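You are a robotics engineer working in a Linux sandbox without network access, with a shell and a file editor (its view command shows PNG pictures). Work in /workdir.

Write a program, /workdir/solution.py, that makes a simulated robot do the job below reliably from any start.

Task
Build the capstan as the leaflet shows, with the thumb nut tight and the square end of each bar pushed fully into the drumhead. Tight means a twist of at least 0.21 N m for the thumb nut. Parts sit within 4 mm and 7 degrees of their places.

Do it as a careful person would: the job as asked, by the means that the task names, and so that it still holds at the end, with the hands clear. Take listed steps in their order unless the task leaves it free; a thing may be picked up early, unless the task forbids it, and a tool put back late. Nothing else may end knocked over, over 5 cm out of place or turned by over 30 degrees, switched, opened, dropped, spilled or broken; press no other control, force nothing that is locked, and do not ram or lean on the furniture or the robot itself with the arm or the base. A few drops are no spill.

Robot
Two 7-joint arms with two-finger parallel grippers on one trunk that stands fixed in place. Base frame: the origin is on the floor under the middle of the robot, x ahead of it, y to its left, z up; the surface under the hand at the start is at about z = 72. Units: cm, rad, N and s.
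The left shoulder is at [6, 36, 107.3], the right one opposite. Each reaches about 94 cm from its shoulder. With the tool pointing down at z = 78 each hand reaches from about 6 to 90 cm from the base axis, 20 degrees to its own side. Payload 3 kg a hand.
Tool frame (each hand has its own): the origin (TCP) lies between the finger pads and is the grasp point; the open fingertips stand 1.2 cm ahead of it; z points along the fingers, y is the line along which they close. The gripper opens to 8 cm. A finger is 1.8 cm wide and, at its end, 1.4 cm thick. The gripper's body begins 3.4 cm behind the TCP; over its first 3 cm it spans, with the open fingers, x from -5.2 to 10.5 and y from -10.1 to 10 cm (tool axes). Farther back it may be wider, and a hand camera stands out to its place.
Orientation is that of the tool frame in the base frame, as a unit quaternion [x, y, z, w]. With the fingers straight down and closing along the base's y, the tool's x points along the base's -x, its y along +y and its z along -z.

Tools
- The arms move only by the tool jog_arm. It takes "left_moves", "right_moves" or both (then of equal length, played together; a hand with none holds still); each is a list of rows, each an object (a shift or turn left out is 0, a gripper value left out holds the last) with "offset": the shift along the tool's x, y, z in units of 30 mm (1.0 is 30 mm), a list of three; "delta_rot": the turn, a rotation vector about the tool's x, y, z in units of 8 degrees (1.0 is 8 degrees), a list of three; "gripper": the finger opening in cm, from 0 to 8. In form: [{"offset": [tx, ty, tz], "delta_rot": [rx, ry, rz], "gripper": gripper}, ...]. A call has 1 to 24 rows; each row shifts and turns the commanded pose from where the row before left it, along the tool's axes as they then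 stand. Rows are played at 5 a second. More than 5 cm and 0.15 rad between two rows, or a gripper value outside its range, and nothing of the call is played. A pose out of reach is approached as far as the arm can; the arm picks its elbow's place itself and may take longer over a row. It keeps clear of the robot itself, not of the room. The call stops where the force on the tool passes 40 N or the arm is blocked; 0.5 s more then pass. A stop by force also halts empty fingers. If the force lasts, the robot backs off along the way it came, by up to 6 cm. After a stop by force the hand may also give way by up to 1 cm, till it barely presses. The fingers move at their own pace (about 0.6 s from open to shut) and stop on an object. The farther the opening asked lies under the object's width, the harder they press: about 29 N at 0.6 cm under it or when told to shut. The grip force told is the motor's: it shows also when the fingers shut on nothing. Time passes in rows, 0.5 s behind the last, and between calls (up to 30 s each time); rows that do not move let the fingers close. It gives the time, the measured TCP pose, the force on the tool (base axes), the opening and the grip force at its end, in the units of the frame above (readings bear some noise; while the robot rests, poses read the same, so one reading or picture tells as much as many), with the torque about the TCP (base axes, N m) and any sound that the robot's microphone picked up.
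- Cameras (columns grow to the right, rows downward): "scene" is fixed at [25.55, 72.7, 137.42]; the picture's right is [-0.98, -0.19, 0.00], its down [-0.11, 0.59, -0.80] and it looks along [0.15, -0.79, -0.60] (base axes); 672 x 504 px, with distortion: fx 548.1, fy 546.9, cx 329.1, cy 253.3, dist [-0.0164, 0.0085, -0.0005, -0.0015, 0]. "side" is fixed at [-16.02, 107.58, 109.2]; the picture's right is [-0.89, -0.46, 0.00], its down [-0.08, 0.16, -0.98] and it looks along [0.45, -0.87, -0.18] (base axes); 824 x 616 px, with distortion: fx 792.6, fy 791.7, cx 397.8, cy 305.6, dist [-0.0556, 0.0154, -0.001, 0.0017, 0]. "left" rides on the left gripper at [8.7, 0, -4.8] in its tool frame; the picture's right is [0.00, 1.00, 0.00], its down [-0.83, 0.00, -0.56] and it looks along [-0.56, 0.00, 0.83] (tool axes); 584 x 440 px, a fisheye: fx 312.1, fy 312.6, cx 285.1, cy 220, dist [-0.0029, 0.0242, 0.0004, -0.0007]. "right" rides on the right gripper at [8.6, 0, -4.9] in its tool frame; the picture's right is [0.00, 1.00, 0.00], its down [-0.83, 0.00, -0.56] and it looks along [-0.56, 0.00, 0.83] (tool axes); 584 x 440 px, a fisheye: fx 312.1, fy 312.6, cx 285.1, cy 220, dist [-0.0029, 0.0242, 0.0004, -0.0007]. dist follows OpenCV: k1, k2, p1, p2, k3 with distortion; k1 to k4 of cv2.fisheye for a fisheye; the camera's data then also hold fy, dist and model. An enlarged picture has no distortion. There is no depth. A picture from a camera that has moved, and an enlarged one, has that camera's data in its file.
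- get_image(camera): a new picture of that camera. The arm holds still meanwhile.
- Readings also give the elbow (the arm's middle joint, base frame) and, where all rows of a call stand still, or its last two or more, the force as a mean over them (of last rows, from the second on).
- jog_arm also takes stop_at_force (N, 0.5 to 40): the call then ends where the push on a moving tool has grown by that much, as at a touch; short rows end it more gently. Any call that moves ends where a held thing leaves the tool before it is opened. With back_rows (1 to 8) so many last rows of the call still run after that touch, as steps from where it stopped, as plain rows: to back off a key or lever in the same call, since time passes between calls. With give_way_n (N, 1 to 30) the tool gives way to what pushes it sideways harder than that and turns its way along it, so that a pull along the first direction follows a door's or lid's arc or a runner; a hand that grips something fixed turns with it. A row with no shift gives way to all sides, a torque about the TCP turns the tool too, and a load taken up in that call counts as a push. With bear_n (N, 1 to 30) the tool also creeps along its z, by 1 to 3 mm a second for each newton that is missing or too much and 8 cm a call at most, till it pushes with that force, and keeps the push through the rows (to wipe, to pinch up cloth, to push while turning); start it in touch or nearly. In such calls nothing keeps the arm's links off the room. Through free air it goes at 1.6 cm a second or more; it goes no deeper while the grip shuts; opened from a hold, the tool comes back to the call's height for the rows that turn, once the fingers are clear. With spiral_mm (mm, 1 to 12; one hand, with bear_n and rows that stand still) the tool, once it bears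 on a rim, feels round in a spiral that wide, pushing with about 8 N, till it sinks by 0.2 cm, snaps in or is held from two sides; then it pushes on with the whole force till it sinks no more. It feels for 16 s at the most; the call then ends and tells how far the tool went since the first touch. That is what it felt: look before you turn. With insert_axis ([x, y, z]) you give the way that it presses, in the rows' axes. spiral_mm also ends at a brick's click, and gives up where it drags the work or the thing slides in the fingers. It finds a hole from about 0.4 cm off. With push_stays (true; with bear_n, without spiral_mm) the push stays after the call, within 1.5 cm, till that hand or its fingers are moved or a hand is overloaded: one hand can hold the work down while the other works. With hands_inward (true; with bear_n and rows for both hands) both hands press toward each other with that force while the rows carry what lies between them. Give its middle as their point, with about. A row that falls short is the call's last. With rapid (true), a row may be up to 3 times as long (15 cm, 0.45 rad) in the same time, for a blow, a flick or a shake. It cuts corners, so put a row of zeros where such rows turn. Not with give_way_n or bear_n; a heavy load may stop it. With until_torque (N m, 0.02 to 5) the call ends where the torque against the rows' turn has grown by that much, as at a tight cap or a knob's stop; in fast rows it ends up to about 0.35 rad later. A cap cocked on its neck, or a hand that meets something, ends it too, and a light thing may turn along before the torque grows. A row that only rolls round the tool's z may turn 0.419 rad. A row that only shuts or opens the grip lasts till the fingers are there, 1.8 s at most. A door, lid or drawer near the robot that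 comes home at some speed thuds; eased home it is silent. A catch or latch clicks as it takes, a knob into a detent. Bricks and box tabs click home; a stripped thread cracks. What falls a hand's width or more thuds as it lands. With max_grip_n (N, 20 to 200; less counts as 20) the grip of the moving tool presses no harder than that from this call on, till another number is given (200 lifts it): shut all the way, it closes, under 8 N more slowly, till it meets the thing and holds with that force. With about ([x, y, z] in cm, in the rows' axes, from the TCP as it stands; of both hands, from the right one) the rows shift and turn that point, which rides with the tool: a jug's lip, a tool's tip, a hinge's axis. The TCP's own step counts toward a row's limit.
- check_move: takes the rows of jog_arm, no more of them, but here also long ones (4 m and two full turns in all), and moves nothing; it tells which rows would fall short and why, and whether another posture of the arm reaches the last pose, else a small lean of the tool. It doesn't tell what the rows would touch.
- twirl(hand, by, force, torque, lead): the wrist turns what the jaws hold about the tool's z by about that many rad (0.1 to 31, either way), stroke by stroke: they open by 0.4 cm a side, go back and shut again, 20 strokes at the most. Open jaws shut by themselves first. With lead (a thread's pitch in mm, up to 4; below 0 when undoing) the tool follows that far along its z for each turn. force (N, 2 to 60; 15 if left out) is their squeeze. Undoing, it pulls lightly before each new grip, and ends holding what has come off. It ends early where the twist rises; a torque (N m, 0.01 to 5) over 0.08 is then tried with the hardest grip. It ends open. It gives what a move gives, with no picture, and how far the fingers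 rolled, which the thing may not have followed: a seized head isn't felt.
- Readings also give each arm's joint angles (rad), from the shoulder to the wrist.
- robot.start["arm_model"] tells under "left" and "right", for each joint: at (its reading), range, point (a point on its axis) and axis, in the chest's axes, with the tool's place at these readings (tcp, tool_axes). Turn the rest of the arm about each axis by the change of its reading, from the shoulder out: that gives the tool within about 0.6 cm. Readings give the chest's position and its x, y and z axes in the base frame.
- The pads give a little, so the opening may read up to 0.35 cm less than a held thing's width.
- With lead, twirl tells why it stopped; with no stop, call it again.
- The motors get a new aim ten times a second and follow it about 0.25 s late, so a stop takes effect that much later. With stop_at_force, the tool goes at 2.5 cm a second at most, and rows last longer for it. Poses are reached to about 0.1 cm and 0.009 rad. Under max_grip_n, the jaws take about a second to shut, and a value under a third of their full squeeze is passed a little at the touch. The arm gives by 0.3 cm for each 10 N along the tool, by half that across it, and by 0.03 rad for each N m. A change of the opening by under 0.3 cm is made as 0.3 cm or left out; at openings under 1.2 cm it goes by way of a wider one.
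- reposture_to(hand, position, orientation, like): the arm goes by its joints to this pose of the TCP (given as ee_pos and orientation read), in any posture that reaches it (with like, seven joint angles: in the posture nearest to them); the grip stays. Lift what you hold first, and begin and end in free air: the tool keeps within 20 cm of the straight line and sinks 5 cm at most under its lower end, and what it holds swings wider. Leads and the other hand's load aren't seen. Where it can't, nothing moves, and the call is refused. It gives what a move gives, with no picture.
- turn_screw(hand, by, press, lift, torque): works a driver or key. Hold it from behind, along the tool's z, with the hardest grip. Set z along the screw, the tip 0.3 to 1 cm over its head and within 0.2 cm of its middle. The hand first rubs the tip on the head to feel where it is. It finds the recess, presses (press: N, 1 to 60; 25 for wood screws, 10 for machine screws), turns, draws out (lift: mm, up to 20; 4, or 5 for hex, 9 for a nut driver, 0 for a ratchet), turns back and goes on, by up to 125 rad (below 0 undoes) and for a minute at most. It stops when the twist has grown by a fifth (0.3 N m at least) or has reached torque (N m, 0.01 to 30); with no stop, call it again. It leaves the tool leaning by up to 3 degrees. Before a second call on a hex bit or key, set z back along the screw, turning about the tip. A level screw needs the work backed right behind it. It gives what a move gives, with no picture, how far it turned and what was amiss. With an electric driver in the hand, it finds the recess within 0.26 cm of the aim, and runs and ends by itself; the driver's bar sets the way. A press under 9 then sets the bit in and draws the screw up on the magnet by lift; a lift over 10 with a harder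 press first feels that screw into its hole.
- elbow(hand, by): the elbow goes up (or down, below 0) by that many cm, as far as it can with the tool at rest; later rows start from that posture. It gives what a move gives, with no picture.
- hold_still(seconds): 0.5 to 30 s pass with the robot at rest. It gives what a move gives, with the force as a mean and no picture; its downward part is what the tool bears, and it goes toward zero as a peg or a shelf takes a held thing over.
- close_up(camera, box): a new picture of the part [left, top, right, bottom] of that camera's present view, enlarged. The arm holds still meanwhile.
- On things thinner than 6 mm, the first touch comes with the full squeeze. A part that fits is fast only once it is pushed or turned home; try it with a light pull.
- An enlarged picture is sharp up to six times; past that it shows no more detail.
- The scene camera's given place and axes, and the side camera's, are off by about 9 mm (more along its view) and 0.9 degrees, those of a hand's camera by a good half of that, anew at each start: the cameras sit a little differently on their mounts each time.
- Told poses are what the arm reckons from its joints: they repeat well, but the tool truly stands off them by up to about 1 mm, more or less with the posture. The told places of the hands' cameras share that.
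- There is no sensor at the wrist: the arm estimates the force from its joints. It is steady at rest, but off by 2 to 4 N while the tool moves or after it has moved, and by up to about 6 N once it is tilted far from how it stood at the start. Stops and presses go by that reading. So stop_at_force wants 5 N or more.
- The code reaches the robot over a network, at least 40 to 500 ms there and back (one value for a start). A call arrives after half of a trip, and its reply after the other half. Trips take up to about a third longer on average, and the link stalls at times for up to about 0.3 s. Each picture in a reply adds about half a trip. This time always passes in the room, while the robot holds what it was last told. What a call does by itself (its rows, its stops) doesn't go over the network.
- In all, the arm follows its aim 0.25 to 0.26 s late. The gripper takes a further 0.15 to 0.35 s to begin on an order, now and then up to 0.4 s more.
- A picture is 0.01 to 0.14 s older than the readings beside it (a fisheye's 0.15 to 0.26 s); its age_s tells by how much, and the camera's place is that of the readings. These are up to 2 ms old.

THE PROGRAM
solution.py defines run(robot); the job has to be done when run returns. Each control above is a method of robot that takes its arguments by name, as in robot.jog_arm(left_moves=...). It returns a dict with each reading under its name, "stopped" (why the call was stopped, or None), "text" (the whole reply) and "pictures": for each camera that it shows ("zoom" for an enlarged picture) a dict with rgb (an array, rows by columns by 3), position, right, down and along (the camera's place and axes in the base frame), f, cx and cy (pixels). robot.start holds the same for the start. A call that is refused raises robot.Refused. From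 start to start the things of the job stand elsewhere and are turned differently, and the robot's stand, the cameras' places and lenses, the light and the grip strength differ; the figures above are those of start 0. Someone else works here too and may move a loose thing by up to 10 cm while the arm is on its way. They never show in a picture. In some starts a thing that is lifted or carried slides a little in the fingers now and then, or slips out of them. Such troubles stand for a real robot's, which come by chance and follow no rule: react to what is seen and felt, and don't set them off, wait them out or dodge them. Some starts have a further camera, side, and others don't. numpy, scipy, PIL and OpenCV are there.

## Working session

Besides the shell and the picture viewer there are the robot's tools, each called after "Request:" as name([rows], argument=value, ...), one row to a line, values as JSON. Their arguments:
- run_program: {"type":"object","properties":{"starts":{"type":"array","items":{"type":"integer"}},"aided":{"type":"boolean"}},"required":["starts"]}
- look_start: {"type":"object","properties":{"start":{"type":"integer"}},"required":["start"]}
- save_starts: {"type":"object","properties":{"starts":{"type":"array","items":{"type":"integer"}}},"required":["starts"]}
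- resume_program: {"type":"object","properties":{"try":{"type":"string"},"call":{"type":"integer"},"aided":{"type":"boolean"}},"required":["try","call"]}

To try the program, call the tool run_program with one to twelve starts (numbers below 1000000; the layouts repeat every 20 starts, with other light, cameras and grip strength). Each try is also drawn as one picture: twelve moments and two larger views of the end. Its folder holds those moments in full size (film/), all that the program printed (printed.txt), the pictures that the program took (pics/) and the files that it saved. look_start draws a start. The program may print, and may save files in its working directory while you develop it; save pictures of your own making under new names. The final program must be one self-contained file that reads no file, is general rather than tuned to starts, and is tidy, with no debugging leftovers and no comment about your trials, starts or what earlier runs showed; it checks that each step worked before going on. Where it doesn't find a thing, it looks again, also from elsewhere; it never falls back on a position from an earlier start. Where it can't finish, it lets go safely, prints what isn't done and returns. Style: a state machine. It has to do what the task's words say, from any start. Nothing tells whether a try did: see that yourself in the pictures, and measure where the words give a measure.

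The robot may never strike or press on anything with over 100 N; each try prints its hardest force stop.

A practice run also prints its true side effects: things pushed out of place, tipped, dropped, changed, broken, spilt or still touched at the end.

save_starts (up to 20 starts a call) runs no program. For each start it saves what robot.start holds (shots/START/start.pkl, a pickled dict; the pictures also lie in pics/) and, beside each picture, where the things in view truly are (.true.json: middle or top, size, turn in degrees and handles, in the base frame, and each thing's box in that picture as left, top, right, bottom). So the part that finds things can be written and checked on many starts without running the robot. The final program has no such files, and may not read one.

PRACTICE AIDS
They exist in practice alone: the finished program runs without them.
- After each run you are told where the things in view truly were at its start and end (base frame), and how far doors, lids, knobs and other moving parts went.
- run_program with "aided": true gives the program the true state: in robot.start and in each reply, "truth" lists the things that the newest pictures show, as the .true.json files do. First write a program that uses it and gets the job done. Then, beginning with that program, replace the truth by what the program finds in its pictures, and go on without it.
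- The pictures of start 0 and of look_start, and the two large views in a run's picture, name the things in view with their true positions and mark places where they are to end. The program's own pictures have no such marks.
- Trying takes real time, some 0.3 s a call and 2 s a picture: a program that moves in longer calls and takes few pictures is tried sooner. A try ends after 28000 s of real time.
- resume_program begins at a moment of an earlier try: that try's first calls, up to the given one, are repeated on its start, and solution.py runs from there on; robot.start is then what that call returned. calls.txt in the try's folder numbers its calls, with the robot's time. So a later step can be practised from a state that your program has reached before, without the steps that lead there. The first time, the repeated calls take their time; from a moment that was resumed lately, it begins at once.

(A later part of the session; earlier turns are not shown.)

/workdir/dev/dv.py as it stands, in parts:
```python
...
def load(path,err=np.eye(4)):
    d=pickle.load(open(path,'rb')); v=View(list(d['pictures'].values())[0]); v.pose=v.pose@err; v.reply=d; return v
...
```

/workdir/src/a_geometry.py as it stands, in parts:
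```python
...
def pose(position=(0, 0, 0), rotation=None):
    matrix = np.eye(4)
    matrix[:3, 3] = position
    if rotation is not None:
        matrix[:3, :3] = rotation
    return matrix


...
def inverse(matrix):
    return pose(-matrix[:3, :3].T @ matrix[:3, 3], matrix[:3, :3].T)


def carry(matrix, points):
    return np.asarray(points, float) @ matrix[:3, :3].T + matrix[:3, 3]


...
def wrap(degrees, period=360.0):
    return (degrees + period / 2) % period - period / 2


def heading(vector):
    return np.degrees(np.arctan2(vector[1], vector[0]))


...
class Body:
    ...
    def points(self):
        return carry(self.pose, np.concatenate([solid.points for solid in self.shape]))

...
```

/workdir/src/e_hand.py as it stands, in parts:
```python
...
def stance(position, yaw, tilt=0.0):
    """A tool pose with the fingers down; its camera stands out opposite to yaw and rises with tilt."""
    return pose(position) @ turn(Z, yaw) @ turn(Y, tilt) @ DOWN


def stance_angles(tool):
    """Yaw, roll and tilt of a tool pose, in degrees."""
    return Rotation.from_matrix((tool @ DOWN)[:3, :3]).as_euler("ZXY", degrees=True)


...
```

View /workdir/m1.png

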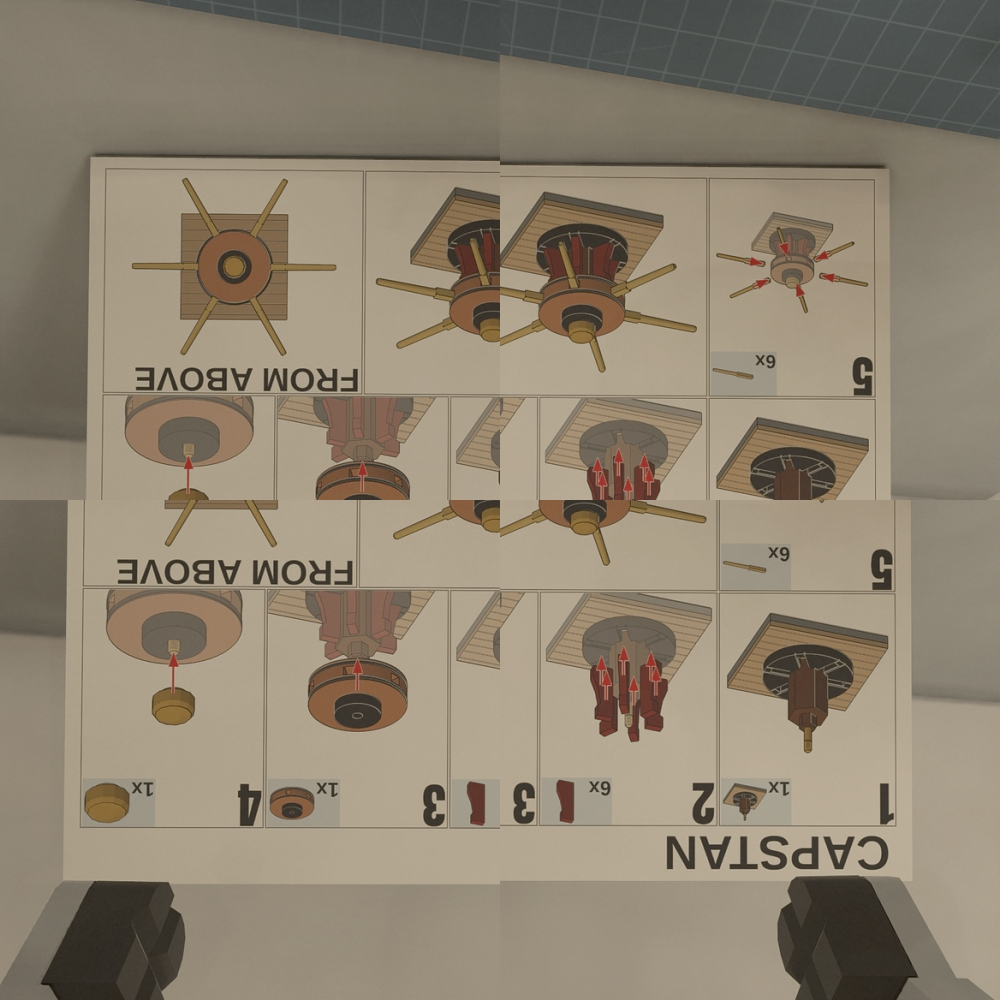

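```bash
cd /workdir && cat > dev/t16.py <<'E'
from dv import *
from scipy.optimize import least_squares
import time
def rot(v): return cv2.Rodrigues(np.asarray(v,float))[0]
class Arm:
    def __init__(s,st,side):
        m=st['arm_model'][side]; s.sign=1 if side=='left' else -1
        s.at,s.points,s.axes=(np.array(m[k],float) for k in('at','point','axis')); s.limits=np.array(m['range']).T+[[.1],[-.1]]
        s.home=pose(m['tcp'],np.array(m['tool_axes']).T); s.chest=pose(st['chest position'],np.array(st['chest axes']).T); s.shoulder=carry(s.chest,s.points[0])
    def tool(s,q,n=7):
        T=s.chest
        for p,a,x in list(zip(s.points,s.axes,q-s.at))[:n]:
            R=rot(a*x); T=T@pose(p-R@p,R)
        return T@s.home if n==7 else carry(T,s.points[n])
    def posture(s,tool):
        b=heading(tool[:3,3]-s.shoulder); roll=wrap(s.sign*(stance_angles(tool)[0]-b)+23)-23
        g=np.clip(np.radians([-s.sign*b,15,0,115,0,45,roll]),*s.limits); inv=inverse(tool)
        def res(q):
            M=inv@s.tool(q); return np.r_[M[:3,3],30*cv2.Rodrigues(M[:3,:3])[0].ravel(),0.3*q[2]]
        r=least_squares(res,g,bounds=s.limits,ftol=1e-3,max_nfev=30)
        return r.x,np.linalg.norm(r.fun[:6])
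for n in (0,5,9):
    st=pickle.load(open(f'/workdir/shots/{n}/start.pkl','rb')); print(st['left_orientation'],st['left_ee_pos'],st['right_ee_pos'],st['chest position'],st['right_joint angles'])
L,R=Arm(st,'left'),Arm(st,'right')
t=time.time()
for A,a,b in [(L,(49,18,92,90,-6),(49,4,92,-90,-6)),(L,(69,29,92,90,-6),(73,7,92,-150,-6)),(L,(33,36,106,0,0),(69,5,92,0,0)),(L,(37,30,92,0,0),(59,0,92,0,0)),
    (R,(35.5,-23,89,90,0),(49,10,89,-90,0)),(R,(56,-23,89,90,0),(57,5,89,-150,0)),(R,(76,-23,89,90,0),(61,5,89,-30,0)),(R,(49,2,92,41,25),(42,-4,91,41,-8)),(R,(49,0,92,-39,25),(47,2,92,121,25)),(R,(33,-36,106,0,0),(45,-19,106,0,25)),(R,(33,-36,106,0,0),(70,-19,88,0,0)),(L,(60,-20,89,90,0),(69,14,89,-90,0)),(L,(32.6,33.3,76.5,0,0),(32.6,33.3,86.5,0,12)),(R,(49,10,89,-110,0),(49,10,89,-125,0))]:
    (q0,e0),(q1,e1)=(A.posture(stance(p[:3],p[3],p[4])) for p in (a,b))
    P=np.array([A.tool(q0+(q1-q0)*s)[:3,3] for s in np.linspace(0,1,21)]); line=np.linspace(P[0],P[-1],21)
    print(a,b,'err %.2f %.2f'%(e0,e1),'z',(P[:,2]-line[:,2]).min().round(1),(P[:,2]-line[:,2]).max().round(1),'dev',np.linalg.norm(P-line,axis=1).max().round(1),np.degrees(q1).round(),'elbow y',A.tool(q1,3)[1].round())
print(time.time()-t)
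E
cd dev; python3 t16.py
```

```text
[0.0, 1.0, 0.0, 0.0] [60.91, 23.43, 104.97] [51.76, -24.07, 107.69] [0.01, -0.01, 107.31] [0.124, -0.229, 0.126, 2.309, 0.031, 1.061, 0.229]
[0.0, 1.0, 0.0, 0.0] [50.84, 37.49, 104.07] [52.33, -8.67, 101.04] [-0.01, 0.0, 107.29] [0.457, 0.04, 0.077, 2.185, -0.003, 0.915, 0.534]
[-0.001, 1.0, 0.0, -0.001] [63.07, 15.84, 102.3] [59.76, -36.27, 104.91] [0.0, -0.01, 107.32] [0.007, -0.007, -0.01, 2.136, 0.0, 1.012, -0.005]
(49, 18, 92, 90, -6) (49, 4, 92, -90, -6) err 0.04 0.00 z -0.8 0.0 dev 1.0 [ 34.   9.   2. 132.   8.  35. -61.] elbow y 28.0
(69, 29, 92, 90, -6) (73, 7, 92, -150, -6) err 0.00 0.00 z 0.0 0.1 dev 1.6 [  22.   44.    0.   75.    5.   65. -130.] elbow y 25.0
(33, 36, 106, 0, 0) (69, 5, 92, 0, 0) err 0.00 0.00 z 0.0 9.4 dev 10.9 [26. 36. -0. 89.  0. 55. 26.] elbow y 25.0
(37, 30, 92, 0, 0) (59, 0, 92, 0, 0) err 0.03 0.00 z 0.0 6.2 dev 7.1 [ 34.  26.   0. 106.  -0.  48.  34.] elbow y 24.0
(35.5, -23, 89, 90, 0) (49, 10, 89, -90, 0) err 0.03 0.01 z 0.0 2.1 dev 10.2 [ 92.  39. -50. 107.  38.  52. 113.] elbow y -12.0
(56, -23, 89, 90, 0) (57, 5, 89, -150, 0) err 0.00 0.00 z 0.0 0.2 dev 2.3 [  39.   31.   -0.  103.    0.   46. -171.] elbow y -21.0
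(76, -23, 89, 90, 0) (61, 5, 89, -30, 0) err 0.00 0.00 z 0.0 0.0 dev 1.9 [37. 36. -0. 95.  0. 50. 67.] elbow y -21.0
(49, 2, 92, 41, 25) (42, -4, 91, 41, -8) err 0.00 0.00 z -0.5 0.0 dev 1.3 [ 42.   2.  -0. 146.  -0.  24.   1.] elbow y -30.0
(49, 0, 92, -39, 25) (47, 2, 92, 121, 25) err 0.00 0.00 z -1.1 0.0 dev 1.8 [ 49.  18.  -0. 118. -29.  56. -53.] elbow y -23.0
(33, -36, 106, 0, 0) (45, -19, 106, 0, 25) err 0.00 0.00 z 0.0 2.2 dev 2.6 [ 20.  -6.   0. 125.   8.  85.  17.] elbow y -34.0
(33, -36, 106, 0, 0) (70, -19, 88, 0, 0) err 0.00 0.00 z 0.0 8.6 dev 9.1 [ 15.  33.  -0. 101.   0.  46.  15.] elbow y -30.0
(60, -20, 89, 90, 0) (69, 14, 89, -90, 0) err 0.19 0.00 z -7.0 0.0 dev 18.1 [ 19.  33.   0. 100.  -0.  48. -71.] elbow y 28.0
(32.6, 33.3, 76.5, 0, 0) (32.6, 33.3, 86.5, 0, 12) err 0.00 0.02 z 0.0 4.9 dev 9.0 [-53. -36.  72. 168.  49.  52. -29.] elbow y 18.0
(49, 10, 89, -110, 0) (49, 10, 89, -125, 0) err 1.33 0.00 z -16.8 0.0 dev 23.6 [  47.   27.    0.  109.   -0.   44. -188.] elbow y -20.0
0.420590877532959
```

```bash
cd /workdir && ls -la src dev runs | head -120 && cat dev/build.sh && cat src/a_geometry.py
```

```text
dev:
total 128
drwxr-xr-x 2 agent agent 4096 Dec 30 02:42 .
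drwxr-xr-x 8 agent agent 4096 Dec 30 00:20 ..
-rw-r--r-- 1 agent agent  278 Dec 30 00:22 D0left.pkl
-rw-r--r-- 1 agent agent  278 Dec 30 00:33 D0right.pkl
-rw-r--r-- 1 agent agent 2237 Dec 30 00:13 base0.py
-rwxr-xr-x 1 agent agent  184 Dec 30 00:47 build.sh
-rw-r--r-- 1 agent agent 4033 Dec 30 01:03 dv.py
-rw-r--r-- 1 agent agent 3928 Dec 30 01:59 hooks.py
-rw-r--r-- 1 agent agent  369 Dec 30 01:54 kin.py
-rw-r--r-- 1 agent agent  517 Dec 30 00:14 mont.py
-rw-r--r-- 1 agent agent   96 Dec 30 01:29 res.py
-rw-r--r-- 1 agent agent 2316 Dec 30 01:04 shapefit.py
-rw-r--r-- 1 agent agent   59 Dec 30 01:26 skip.py
-rw-r--r-- 1 agent agent 1190 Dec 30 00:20 t1.py
-rw-r--r-- 1 agent agent  848 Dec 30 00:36 t10.py
-rw-r--r-- 1 agent agent 1358 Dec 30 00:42 t11.py
-rw-r--r-- 1 agent agent 1053 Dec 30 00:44 t12.py
-rw-r--r-- 1 agent agent 1658 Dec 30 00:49 t13.py
-rw-r--r-- 1 agent agent 1021 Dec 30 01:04 t14.py
-rw-r--r-- 1 agent agent  779 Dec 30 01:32 t15.py
-rw-r--r-- 1 agent agent 2383 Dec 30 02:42 t16.py
-rw-r--r-- 1 agent agent  890 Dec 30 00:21 t2.py
-rw-r--r-- 1 agent agent  817 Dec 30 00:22 t3.py
-rw-r--r-- 1 agent agent 1521 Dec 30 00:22 t4.py
-rw-r--r-- 1 agent agent 1456 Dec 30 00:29 t5.py
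-rw-r--r-- 1 agent agent 3219 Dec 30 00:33 t6.py
-rw-r--r-- 1 agent agent 1344 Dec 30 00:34 t7.py
-rw-r--r-- 1 agent agent  522 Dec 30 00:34 t8.py
-rw-r--r-- 1 agent agent 1536 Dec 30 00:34 t9.py
-rw-r--r-- 1 agent agent  944 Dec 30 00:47 x1.py
-rw-r--r-- 1 agent agent  722 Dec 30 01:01 x2.py
-rw-r--r-- 1 agent agent  683 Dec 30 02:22 x3.py

runs:
total 104
drwxr-xr-x 26 agent agent 4096 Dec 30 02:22 .
drwxr-xr-x  8 agent agent 4096 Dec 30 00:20 ..
drwxr-xr-x  4 agent agent 4096 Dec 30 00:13 002_start0
drwxr-xr-x  4 agent agent 4096 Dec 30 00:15 003_start0
drwxr-xr-x  4 agent agent 4096 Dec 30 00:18 004_start0
drwxr-xr-x  4 agent agent 4096 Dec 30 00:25 005_start0
drwxr-xr-x  4 agent agent 4096 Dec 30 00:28 006_start0
drwxr-xr-x  4 agent agent 4096 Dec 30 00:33 007_start0
drwxr-xr-x  4 agent agent 4096 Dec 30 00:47 008_start19
drwxr-xr-x  4 agent agent 4096 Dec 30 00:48 008_start4
drwxr-xr-x  4 agent agent 4096 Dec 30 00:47 008_start9
drwxr-xr-x  4 agent agent 4096 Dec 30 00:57 009_start0
drwxr-xr-x  4 agent agent 4096 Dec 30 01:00 010_start0
drwxr-xr-x  4 agent agent 4096 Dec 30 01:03 011_start0
drwxr-xr-x  4 agent agent 4096 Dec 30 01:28 012_start0
drwxr-xr-x  4 agent agent 4096 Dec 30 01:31 013_start0
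drwxr-xr-x  4 agent agent 4096 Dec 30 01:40 014_start0
drwxr-xr-x  4 agent agent 4096 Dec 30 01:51 015_start0
drwxr-xr-x  4 agent agent 4096 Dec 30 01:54 016_start0
drwxr-xr-x  4 agent agent 4096 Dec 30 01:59 017_start0
drwxr-xr-x  4 agent agent 4096 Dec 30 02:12 018_start0
drwxr-xr-x  4 agent agent 4096 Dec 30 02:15 019_start0
drwxr-xr-x  4 agent agent 4096 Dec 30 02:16 020_start0
drwxr-xr-x  4 agent agent 4096 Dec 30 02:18 021_start0
drwxr-xr-x  4 agent agent 4096 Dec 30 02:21 022_start0
drwxr-xr-x  4 agent agent 4096 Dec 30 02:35 023_start0

src:
total 72
drwxr-xr-x 2 agent agent  4096 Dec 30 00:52 .
drwxr-xr-x 8 agent agent  4096 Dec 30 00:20 ..
-rw-r--r-- 1 agent agent 10862 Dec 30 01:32 a_geometry.py
-rw-r--r-- 1 agent agent  6752 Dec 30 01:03 b_fit.py
-rw-r--r-- 1 agent agent  3550 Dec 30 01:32 c_parts.py
-rw-r--r-- 1 agent agent  6821 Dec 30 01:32 d_search.py
-rw-r--r-- 1 agent agent  7093 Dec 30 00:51 e_hand.py
-rw-r--r-- 1 agent agent  4187 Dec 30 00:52 f_bench.py
-rw-r--r-- 1 agent agent 15382 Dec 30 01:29 g_job.py
#!/bin/sh
# usage: build.sh [extra files]
cd /workdir; cat src/[a-y]_*.py "$@" > solution.py; python3 -c "import ast;ast.parse(open('/workdir/solution.py').read())"; wc -l solution.py
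from enum import Enum, auto
from functools import cached_property, lru_cache

import cv2
import numpy as np
from scipy import ndimage
from scipy.optimize import linear_sum_assignment
from scipy.spatial import ConvexHull
from scipy.spatial.transform import Rotation

# ----------------------------------------------------------------------------
# Poses (4 x 4 matrices, cm) and cameras
# ----------------------------------------------------------------------------

X, Y, Z = np.eye(3)


def pose(position=(0, 0, 0), rotation=None):
    matrix = np.eye(4)
    matrix[:3, 3] = position
    if rotation is not None:
        matrix[:3, :3] = rotation
    return matrix


def shift(x=0.0, y=0.0, z=0.0):
    return pose((x, y, z))


def turn(axis, degrees):
    return pose(rotation=Rotation.from_rotvec(np.radians(degrees) * axis).as_matrix())


def twist(step):
    """The pose given by a shift (cm) and a rotation vector (rad)."""
    return pose(step[:3], Rotation.from_rotvec(step[3:]).as_matrix())


def untwist(matrix):
    return np.r_[matrix[:3, 3], Rotation.from_matrix(matrix[:3, :3]).as_rotvec()]


def inverse(matrix):
    return pose(-matrix[:3, :3].T @ matrix[:3, 3], matrix[:3, :3].T)


def carry(matrix, points):
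    return np.asarray(points, float) @ matrix[:3, :3].T + matrix[:3, 3]


def unit(vectors):
    vectors = np.asarray(vectors, float)
    return vectors / np.maximum(np.linalg.norm(vectors, axis=-1, keepdims=True), 1e-12)


def wrap(degrees, period=360.0):
    return (degrees + period / 2) % period - period / 2


def heading(vector):
    return np.degrees(np.arctan2(vector[1], vector[0]))


def angle_between(a, b):
    return np.degrees(np.arccos(np.clip(unit(a) @ unit(b), -1, 1)))


def turn_between(a, b):
    return np.degrees(np.linalg.norm(untwist(inverse(a) @ b)[3:]))


def frame(position, z_axis, x_hint):
    """A pose with the given z axis and its x axis as near to x_hint as may be."""
    z_axis = unit(z_axis)
    y_axis = unit(np.cross(z_axis, x_hint))
    return pose(position, np.column_stack([np.cross(y_axis, z_axis), y_axis, z_axis]))


class View:
    """A picture with its lens and the place of its camera."""

    def __init__(self, picture):
        self.rgb = np.asarray(picture["rgb"], np.float32)
        self.height, self.width = self.rgb.shape[:2]
        axes = np.column_stack([picture["right"], picture["down"], picture["along"]])
        self.pose = pose(picture["position"], Rotation.from_matrix(axes).as_matrix())
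        self.focal = np.array([picture["f"], picture.get("fy", picture["f"])], float)
        self.centre = np.array([picture["cx"], picture["cy"]], float)
        self.fisheye = picture.get("model") == "fisheye"
        self.dist = np.array(picture.get("dist", np.zeros(5)), float)
        self.smooth = cv2.GaussianBlur(self.rgb, (0, 0), 0.8)

    @property
    def eye(self):
        return self.pose[:3, 3]

    def lens(self, q):
        """Pixels of points given in the camera's own frame."""
        k = self.dist
        if self.fisheye:
            r = np.maximum(np.hypot(q[..., 0], q[..., 1]), 1e-9)
            a = np.arctan2(r, q[..., 2])
            bent = a * (1 + k[0] * a**2 + k[1] * a**4 + k[2] * a**6 + k[3] * a**8)
            return q[..., :2] * (bent / r)[..., None] * self.focal + self.centre
        flat = q[..., :2] / np.maximum(q[..., 2:], 1e-3)
        if k.any():
            x, y = flat[..., 0], flat[..., 1]
            r2 = np.minimum(x * x + y * y, 2.0)
            gain = 1 + k[0] * r2 + k[1] * r2**2 + k[4] * r2**3
            flat = np.stack([x * gain + 2 * k[2] * x * y + k[3] * (r2 + 2 * x * x),
                             y * gain + 2 * k[3] * x * y + k[2] * (r2 + 2 * y * y)], -1)
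        return flat * self.focal + self.centre

    def project(self, points):
        return self.lens(carry(inverse(self.pose), points))

    def rays(self, pixels):
        """Unit directions in the base frame through the given pixels."""
        pixels = np.asarray(pixels, float)
        flat = (pixels - self.centre) / self.focal
        for _ in range(8 if self.dist.any() else 1):
            if self.fisheye:
                a = np.linalg.norm(flat, axis=-1, keepdims=True)
                q = np.concatenate([flat * np.sinc(a / np.pi), np.cos(a)], -1)
            else:
                q = np.concatenate([flat, np.ones_like(flat[..., :1])], -1)
            flat = flat + (pixels - self.lens(q)) / self.focal
        return unit(q) @ self.pose[:3, :3].T

    def on_level(self, pixels, z):
        """Where the rays through the pixels meet the level plane at height z."""
        rays = self.rays(pixels)
        return self.eye + rays * ((z - self.eye[2]) / np.minimum(rays[..., 2:], -1e-3))

    def shows(self, pixels, margin=2):
        return ((pixels[..., 0] >= margin) & (pixels[..., 0] < self.width - margin)
                & (pixels[..., 1] >= margin) & (pixels[..., 1] < self.height - margin))

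    def colours(self, pixels):
        flat = pixels.reshape(-1, 2).T[::-1]
        planes = [ndimage.map_coordinates(self.smooth[..., c], flat, order=1, mode="nearest")
                  for c in range(3)]
        return np.stack(planes, -1).reshape(pixels.shape[:-1] + (3,))


# ----------------------------------------------------------------------------
# Shapes: unions of convex solids
# ----------------------------------------------------------------------------

class Solid:
    """A convex solid of one material."""

    def __init__(self, points, material):
        self.points = np.asarray(points, float)
        self.material = material
        hull = ConvexHull(self.points)
        self.planes, face = np.unique(np.round(hull.equations, 5) + 0.0, axis=0, return_inverse=True)
        face = face.ravel()
        edges = [(*np.delete(corners, k), face[i], face[j])
                 for i, (corners, neighbours) in enumerate(zip(hull.simplices, hull.neighbors))
                 for k, j in enumerate(neighbours) if j > i and face[i] != face[j]]
        self.edges = np.array(edges)
        self.middle = self.points.mean(0)
        self.radius = np.linalg.norm(self.points - self.middle, axis=1).max()

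    @cached_property
    def wire(self):
        """Points along the edges, about half a centimetre apart."""
        ends = self.points[self.edges[:, :2]]
        points = np.concatenate([np.linspace(a, b, int(2 * np.linalg.norm(b - a)) + 2) for a, b in ends])
        return points[np.unique(np.round(points / 0.3), axis=0, return_index=True)[1]]

    def distance(self, points):
        """Roughly how far the nearest of the points is outside the solid; below 0 inside."""
        return np.min(np.max(points @ self.planes[:, :3].T + self.planes[:, 3], axis=1))

    def hit(self, eye, rays):
        """Distance along each ray to the solid (inf where it misses) and the face that it meets."""
        distance, face = np.full(len(rays), np.inf), np.zeros(len(rays), int)
        offset = self.middle - eye
        near = offset @ offset - (rays @ offset) ** 2 < self.radius**2
        if near.any():
            slope = rays[near] @ self.planes[:, :3].T
            gap = self.planes[:, :3] @ eye + self.planes[:, 3]
            reach = -gap / np.where(np.abs(slope) < 1e-9, 1e-9, slope)
            entries = np.where(slope <= -1e-9, reach, -np.inf)
            enter, leave = entries.max(1), np.where(slope > -1e-9, reach, np.inf).min(1)
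            distance[near], face[near] = np.where((enter < leave) & (enter > 0), enter, np.inf), entries.argmax(1)
        return distance, face

    def outline(self, eye, up, spacing):
        """Points and tangents of the outline seen from eye, and of creases between top and sides."""
        front = (self.planes[:, :3] @ eye + self.planes[:, 3] > 0)[self.edges[:, 2:]]
        rise = (self.planes[:, :3] @ up)[self.edges[:, 2:]]
        rim = self.edges[(front.sum(1) == 1) | (front.all(1) & (np.ptp(rise, axis=1) > 0.42))]
        start = self.points[rim[:, 0]]
        span = self.points[rim[:, 1]] - start
        seen = np.linalg.norm(np.cross(span, unit(start - eye)), axis=1)
        ends = np.cumsum(seen)
        marks = np.arange(spacing / 2, ends[-1], spacing) if len(rim) else np.zeros(0)
        which = np.searchsorted(ends, marks)
        share = 1 - (ends[which] - marks) / seen[which]
        return start[which] + span[which] * share[:, None], unit(span[which])


def box(xs, ys, zs, material):
    return Solid([(x, y, z) for x in xs for y in ys for z in zs], material)


def lathe(profile, material, sides=48, phase=0.0, place=np.eye(4)):
    """A convex solid round the z axis from (radius, height) pairs."""
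    angles = np.radians(phase + np.arange(sides) * 360 / sides)
    points = [(r * np.cos(a), r * np.sin(a), z) for r, z in profile for a in angles]
    return Solid(carry(place, points), material)


def slab(profile, thickness, material):
    """A convex plate in the x-z plane from its (x, z) corners."""
    return Solid([(x, y, z) for x, z in profile for y in (-thickness / 2, thickness / 2)], material)


class Body:
    """A shape at a pose."""

    def __init__(self, shape, place):
        self.shape, self.pose = shape, place

    @property
    def position(self):
        return self.pose[:3, 3]

    @property
    def points(self):
        return carry(self.pose, np.concatenate([solid.points for solid in self.shape]))

    @property
    def middle(self):
        points = np.concatenate([solid.points for solid in self.shape])
        return carry(self.pose, (points.min(0) + points.max(0)) / 2)


def cast(bodies, eye, rays):
    """For the first surface on each ray: distance, material, index of its body and how far it faces up."""
    distance, rise = np.full(len(rays), np.inf), np.ones(len(rays))
    material, owner = np.full(len(rays), "mat", object), np.full(len(rays), -1)
    for index, body in enumerate(bodies):
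        own_eye, own_rays = carry(inverse(body.pose), eye), rays @ body.pose[:3, :3]
        for solid in body.shape:
            reach, face = solid.hit(own_eye, own_rays)
            nearer = reach < distance
            distance[nearer], material[nearer], owner[nearer] = reach[nearer], solid.material, index
            rise[nearer] = solid.planes[face[nearer], :3] @ body.pose[2, :3]
    return distance, material, owner, rise


def clearance(body, others, enough=1.0):
    """The least gap between the body and the others, if it is under enough."""
    least = enough
    for other in others:
        there = inverse(other.pose) @ body.pose
        for own in body.shape:
            middle = carry(there, own.middle)
            for solid in other.shape:
                if solid.distance(middle[None]) < own.radius + least:
                    least = min(least, solid.distance(carry(there, own.wire)),
                                own.distance(carry(inverse(there), solid.wire)))
    return least
```

```bash
cd /workdir && cat src/b_fit.py src/c_parts.py
```

```text
# ----------------------------------------------------------------------------
# Fitting shapes to the edges in pictures
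# ----------------------------------------------------------------------------

# The colours of faces that look up. Only their ratios are used, so light and colour cast drop out.
COLOURS = {
    "mat": (40, 44, 43), "deck": (110, 84, 55), "steel": (52, 50, 45), "iron": (38, 33, 28),
    "oak": (54, 30, 17), "brass": (105, 74, 24), "drum": (99, 60, 36), "red": (100, 37, 28),
    "ash": (108, 82, 41), "holder": (100, 96, 85), "pad": (44, 39, 33), "hand": (160, 148, 126),
    "vague": (60, 60, 60),
}
DARK = 5.0
MOSTLY_HUE = np.eye(3) - 0.7 / 3


def tint(colours):
    """Logarithmic colour in which brightness counts far less than hue."""
    return np.log(np.asarray(colours, float) + DARK) @ MOSTLY_HUE


def expected_edges(view, body, others, spacing=5.0):
    """The edges of the body that should show in a view: points, normals in the picture, colour steps."""
    eye = carry(inverse(body.pose), view.eye)
    pixel = np.linalg.norm(eye - body.shape[0].middle) / view.focal[0]
    parts = [solid.outline(eye, body.pose[2, :3], spacing * pixel) for solid in body.shape]
    points, tangents = (np.concatenate(part) for part in zip(*parts))
    pixels = view.project(carry(body.pose, points))
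    along = unit(view.project(carry(body.pose, points + 0.01 * tangents)) - pixels)
    keep = view.shows(pixels, 5)
    points, pixels, normals = points[keep], pixels[keep], along[keep, ::-1] * (1, -1)
    sides = np.concatenate([pixels + d * normals for d in (-0.7, 0.7, -2.5, 2.5)])
    reach, material, owner, rise = (a.reshape(4, -1) for a in cast([body, *others], view.eye, view.rays(sides)))
    colours = np.array([COLOURS[name] for name in material.ravel()], float).reshape(4, -1, 3)
    tints = tint(colours * np.exp(0.7 * (rise[..., None] - 1)))
    steps = tints[1] - tints[0]
    keep = (np.linalg.norm(steps, axis=1) > 0.15) & (material != "vague").all(0) & (owner[:2] == 0).any(0)
    keep &= (np.linalg.norm(tints[2:] - tints[:2], axis=2) < 0.12).all(0)
    keep &= (reach[:2] > np.linalg.norm(points - eye, axis=1) - 0.15 - 3 * pixel).all(0)
    return points[keep], normals[keep], steps[keep]


def find_edges(view, pixels, normals, steps, reach):
    """Along each normal, the offset of the picture's edge that best shows the colour step."""
    offsets = np.arange(-np.ceil(reach) - 3, np.ceil(reach) + 3.1, 0.5)
    line = pixels[:, None] + offsets[:, None] * normals[:, None]
    beside = normals[:, None, ::-1] * (1.5, -1.5)
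    profile = sum(view.colours(line + k * beside) for k in (-1, 0, 1)) / 3
    slope = np.linalg.norm(profile[:, 6:-4] - profile[:, 4:-6], axis=2)
    tints = tint(profile)
    seen = tints[:, 10:] - tints[:, :-10]
    size, wanted = np.linalg.norm(seen, axis=2), np.linalg.norm(steps, axis=1)[:, None]
    likeness = np.einsum("nmc,nc->nm", seen, steps) / (size * wanted + 1e-9)
    score = np.clip((likeness - 0.5) * 2, 0, 1) * np.minimum(size / wanted, 1)
    offsets = offsets[5:-5]
    peak = (slope[:, 1:-1] >= slope[:, :-2]) & (slope[:, 1:-1] > slope[:, 2:]) & (slope[:, 1:-1] > 0.8)
    score = score[:, 1:-1] * peak * view.shows(line[:, 6:-6])
    best = np.argmax(score * np.exp(-0.7 * (offsets[1:-1] / reach) ** 2), axis=1)
    rows = np.arange(len(best))
    a, b, c = (slope[rows, best + k] for k in range(3))
    fine = 0.25 * (a - c) / np.minimum(a - 2 * b + c, -1e-6)
    return offsets[best + 1] + np.clip(fine, -0.5, 0.5), score[rows, best] > 0.25


def adjust(pairs, others, arrange, spread, reach):
    """Fit parameters so that each (view, body) pair's edges lie on those in the picture.

    arrange(parameters) sets the poses, spread is each parameter's expected size and reach (cm)
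    is how far the edges may be off at first. Gives the share of the edges that were found.
    """
    spread = np.asarray(spread, float)
    values = np.zeros(len(spread))
    share = 0.0
    for stage in (reach, 0.6 * reach, 0.3 * reach, 0.12 * reach, 0.0, 0.0):
        arrange(values)
        matches, expected = [], 0
        for view, body in pairs:
            points, normals, steps = expected_edges(view, body, [o for o in others if o is not body])
            expected += len(points)
            if len(points):
                places = carry(body.pose, points)
                window = max(3.0, stage * view.focal[0] / np.linalg.norm(places.mean(0) - view.eye))
                pixels = view.project(places)
                offset, good = find_edges(view, pixels, normals, steps, window)
                goal = np.sum(pixels * normals, 1) + offset
                matches.append((view, body, points[good], normals[good], goal[good], window))
        if sum(len(m[2]) for m in matches) < 12:
            return 0.0
        scale = np.concatenate([np.full(len(m[2]), m[5] / 4) for m in matches])

        def misses(trial):
            arrange(trial)
            return np.concatenate([np.sum(view.project(carry(body.pose, points)) * normals, 1) - goal
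                                   for view, body, points, normals, goal, _ in matches])

        miss = misses(values)
        slopes = np.column_stack([(misses(values + 1e-3 * step) - miss) / 1e-3 for step in np.diag(spread)])
        change = np.zeros(len(spread))
        for _ in range(8):
            weight = 1 / (1 + ((miss + slopes @ change) / scale) ** 2) ** 2 / (8 * scale**2)
            normal = slopes.T @ (slopes * weight[:, None]) + np.eye(len(spread))
            change = -np.linalg.solve(normal, slopes.T @ (weight * miss) + values / spread)
        values = values + change * spread
        share = np.sum(np.abs(misses(values)) < 1.5) / expected
    return share


def fit(views, body, others, spread, reach, pivot=None):
    """Move the body onto its edges; spread is in cm and degrees, in the axes of pivot."""
    start = body.pose
    pivot = start if pivot is None else pivot
    spread = np.asarray(spread, float) * np.repeat([1, np.pi / 180], 3)
    free = spread > 0

    def arrange(values):
        step = np.zeros(6)
        step[free] = values
        body.pose = pivot @ twist(step) @ inverse(pivot) @ start

    return adjust([(view, body) for view in views], others, arrange, spread[free], reach)


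def agreement(views, body, others):
    """The share of the body's edges that the pictures show just where they should be."""
    found = []
    for view in views:
        points, normals, steps = expected_edges(view, body, others)
        if len(points):
            offset, good = find_edges(view, view.project(carry(body.pose, points)), normals, steps, 4.0)
            found.append(good & (np.abs(offset) < 2.5))
    return np.concatenate(found).mean() if found else 0.0


# ----------------------------------------------------------------------------
# The parts of the kit (cm)
# ----------------------------------------------------------------------------

CORNER = 1 / np.cos(np.pi / 6)
DECK_TOP, DISC_TOP, BARREL_TOP, KEY_TOP, STUD_TOP = 1.6, 2.8, 7.6, 9.0, 11.7
BARREL_FLAT = 1.8

# The origin is under the middle of the base; a slot lies along x.
BARREL = [
    box((-6.5, 6.5), (-6.5, 6.5), (1.0, DECK_TOP), "deck"),
    box((-6.5, 6.5), (-6.5, 6.5), (0.0, 1.0), "steel"),
    lathe([(4.7, DECK_TOP), (4.7, DISC_TOP)], "iron", 64),
    lathe([(BARREL_FLAT * CORNER, DISC_TOP), (BARREL_FLAT * CORNER, BARREL_TOP)], "oak", 6, 30),
    lathe([(0.8 * CORNER, BARREL_TOP), (0.8 * CORNER, KEY_TOP - 0.2), (0.63 * CORNER, KEY_TOP)], "oak", 6, 30),
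    lathe([(0.4, KEY_TOP), (0.4, STUD_TOP - 0.1), (0.3, STUD_TOP)], "brass", 24),
]

# The origin is at the foot of the straight back; x points away from the barrel.
WHELP_HEIGHT = 5.8
WHELP = [
    slab([(0.12, 0), (2.03, 0), (2.15, 0.12), (2.15, 1.3), (1.62, 2.7), (0, 2.7), (0, 0.12)], 0.8, "red"),
    slab([(0, 2.7), (1.62, 2.7), (1.32, 4.4), (0, 4.4)], 0.8, "red"),
    slab([(0, 4.4), (1.32, 4.4), (1.67, 4.6), (1.67, WHELP_HEIGHT), (0, WHELP_HEIGHT)], 0.8, "red"),
]
HOLDER = [box((-0.5, 2.65), (-0.9, 0.9), (0.0, 1.0), "holder")]
WHELP_IN_HOLDER = [slab([(0, 1.0), (2.15, 1.0), (2.15, 1.3), (1.62, 2.7), (0, 2.7)], 0.8, "red"), *WHELP[1:], *HOLDER]

# The origin is under the middle; a bar hole lies along x.
DRUM_RADIUS, DRUM_TOP, HUB_TOP, HOLE_LEVEL, HOLE_MOUTH = 4.4, 2.2, 3.3, 1.25, 1.04
DRUMHEAD = [lathe([(DRUM_RADIUS, low), (DRUM_RADIUS, high)], material, 64) for low, high, material in
            ((0.0, 0.2, "drum"), (0.2, 0.5, "iron"), (0.5, 1.8, "drum"), (1.8, 2.1, "iron"), (2.1, DRUM_TOP, "drum"))]
DRUMHEAD.append(lathe([(2.1, DRUM_TOP), (2.1, HUB_TOP)], "iron"))

# The origin is under the middle; a corner lies along x.
NUT_HEIGHT = 1.8
NUT = [lathe([(1.4, 0.5), (1.4, 1.5), (1.2, NUT_HEIGHT)], "brass", 12), lathe([(1.0, 0.0), (1.0, 0.5)], "brass", 24)]

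# The origin is the middle of the square end; x runs to the handle.
BAR_LENGTH = 10.4
BAR = [
    Solid([(x, a * s, b * s) for x, s in ((0, 0.27), (0.15, 0.4), (4.2, 0.4)) for a in (-1, 1) for b in (-1, 1)], "ash"),
    lathe([(0.4, 4.2), (0.33, BAR_LENGTH - 0.18), (0.18, BAR_LENGTH)], "ash", 20, place=turn(Y, 90)),
]
RAILS = [box((x - 0.35, x + 0.35), (-2.1, 2.1), (-1.2, -0.4), "holder") for x in (2.0, 8.4)]

# The gripper behind its fingers, with the camera on its stick, in the tool frame.
PALM = [box((-2.0, 2.0), (-10.1, 10.1), (-12.0, -3.4), "vague"), box((-5.3, 7.0), (-3.5, 3.5), (-16.0, -4.5), "vague")]
CAMERA = box((-2.0, 2.0), (-2.0, 2.0), (-3.0, 0.6), "vague")


@lru_cache(None)
def finger_shape(opening):
    """Both fingers in the tool frame; faces that aren't modelled closely are vague."""
    shape = []
    for side in (-1, 1):
        for top, inner, outer, material in ((-0.53, 0.35, 0.96, "pad"), (-0.53, 0.02, 0.35, "vague"),
                                            (-0.6, 0.96, 1.43, "hand")):
            corners = [(0.88, top), (-0.9, top), (0.88, 0.92), (-0.9, 0.92), (0.58, 1.22), (-0.6, 1.22)]
            shape.append(Solid([(x, side * (opening / 2 + y), z) for x, z in corners for y in (inner, outer)], material))
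        arm = [(0.9, 0.85, -0.6), (0.9, 1.5, -0.6), (1.1, 1.6, -3.4), (1.1, 3.2, -2.4), (1.1, 3.2, -3.4)]
        shape.append(Solid([(a * x, side * (opening / 2 + y), z) for x, y, z in arm for a in (-1, 1)], "vague"))
    return shape
```

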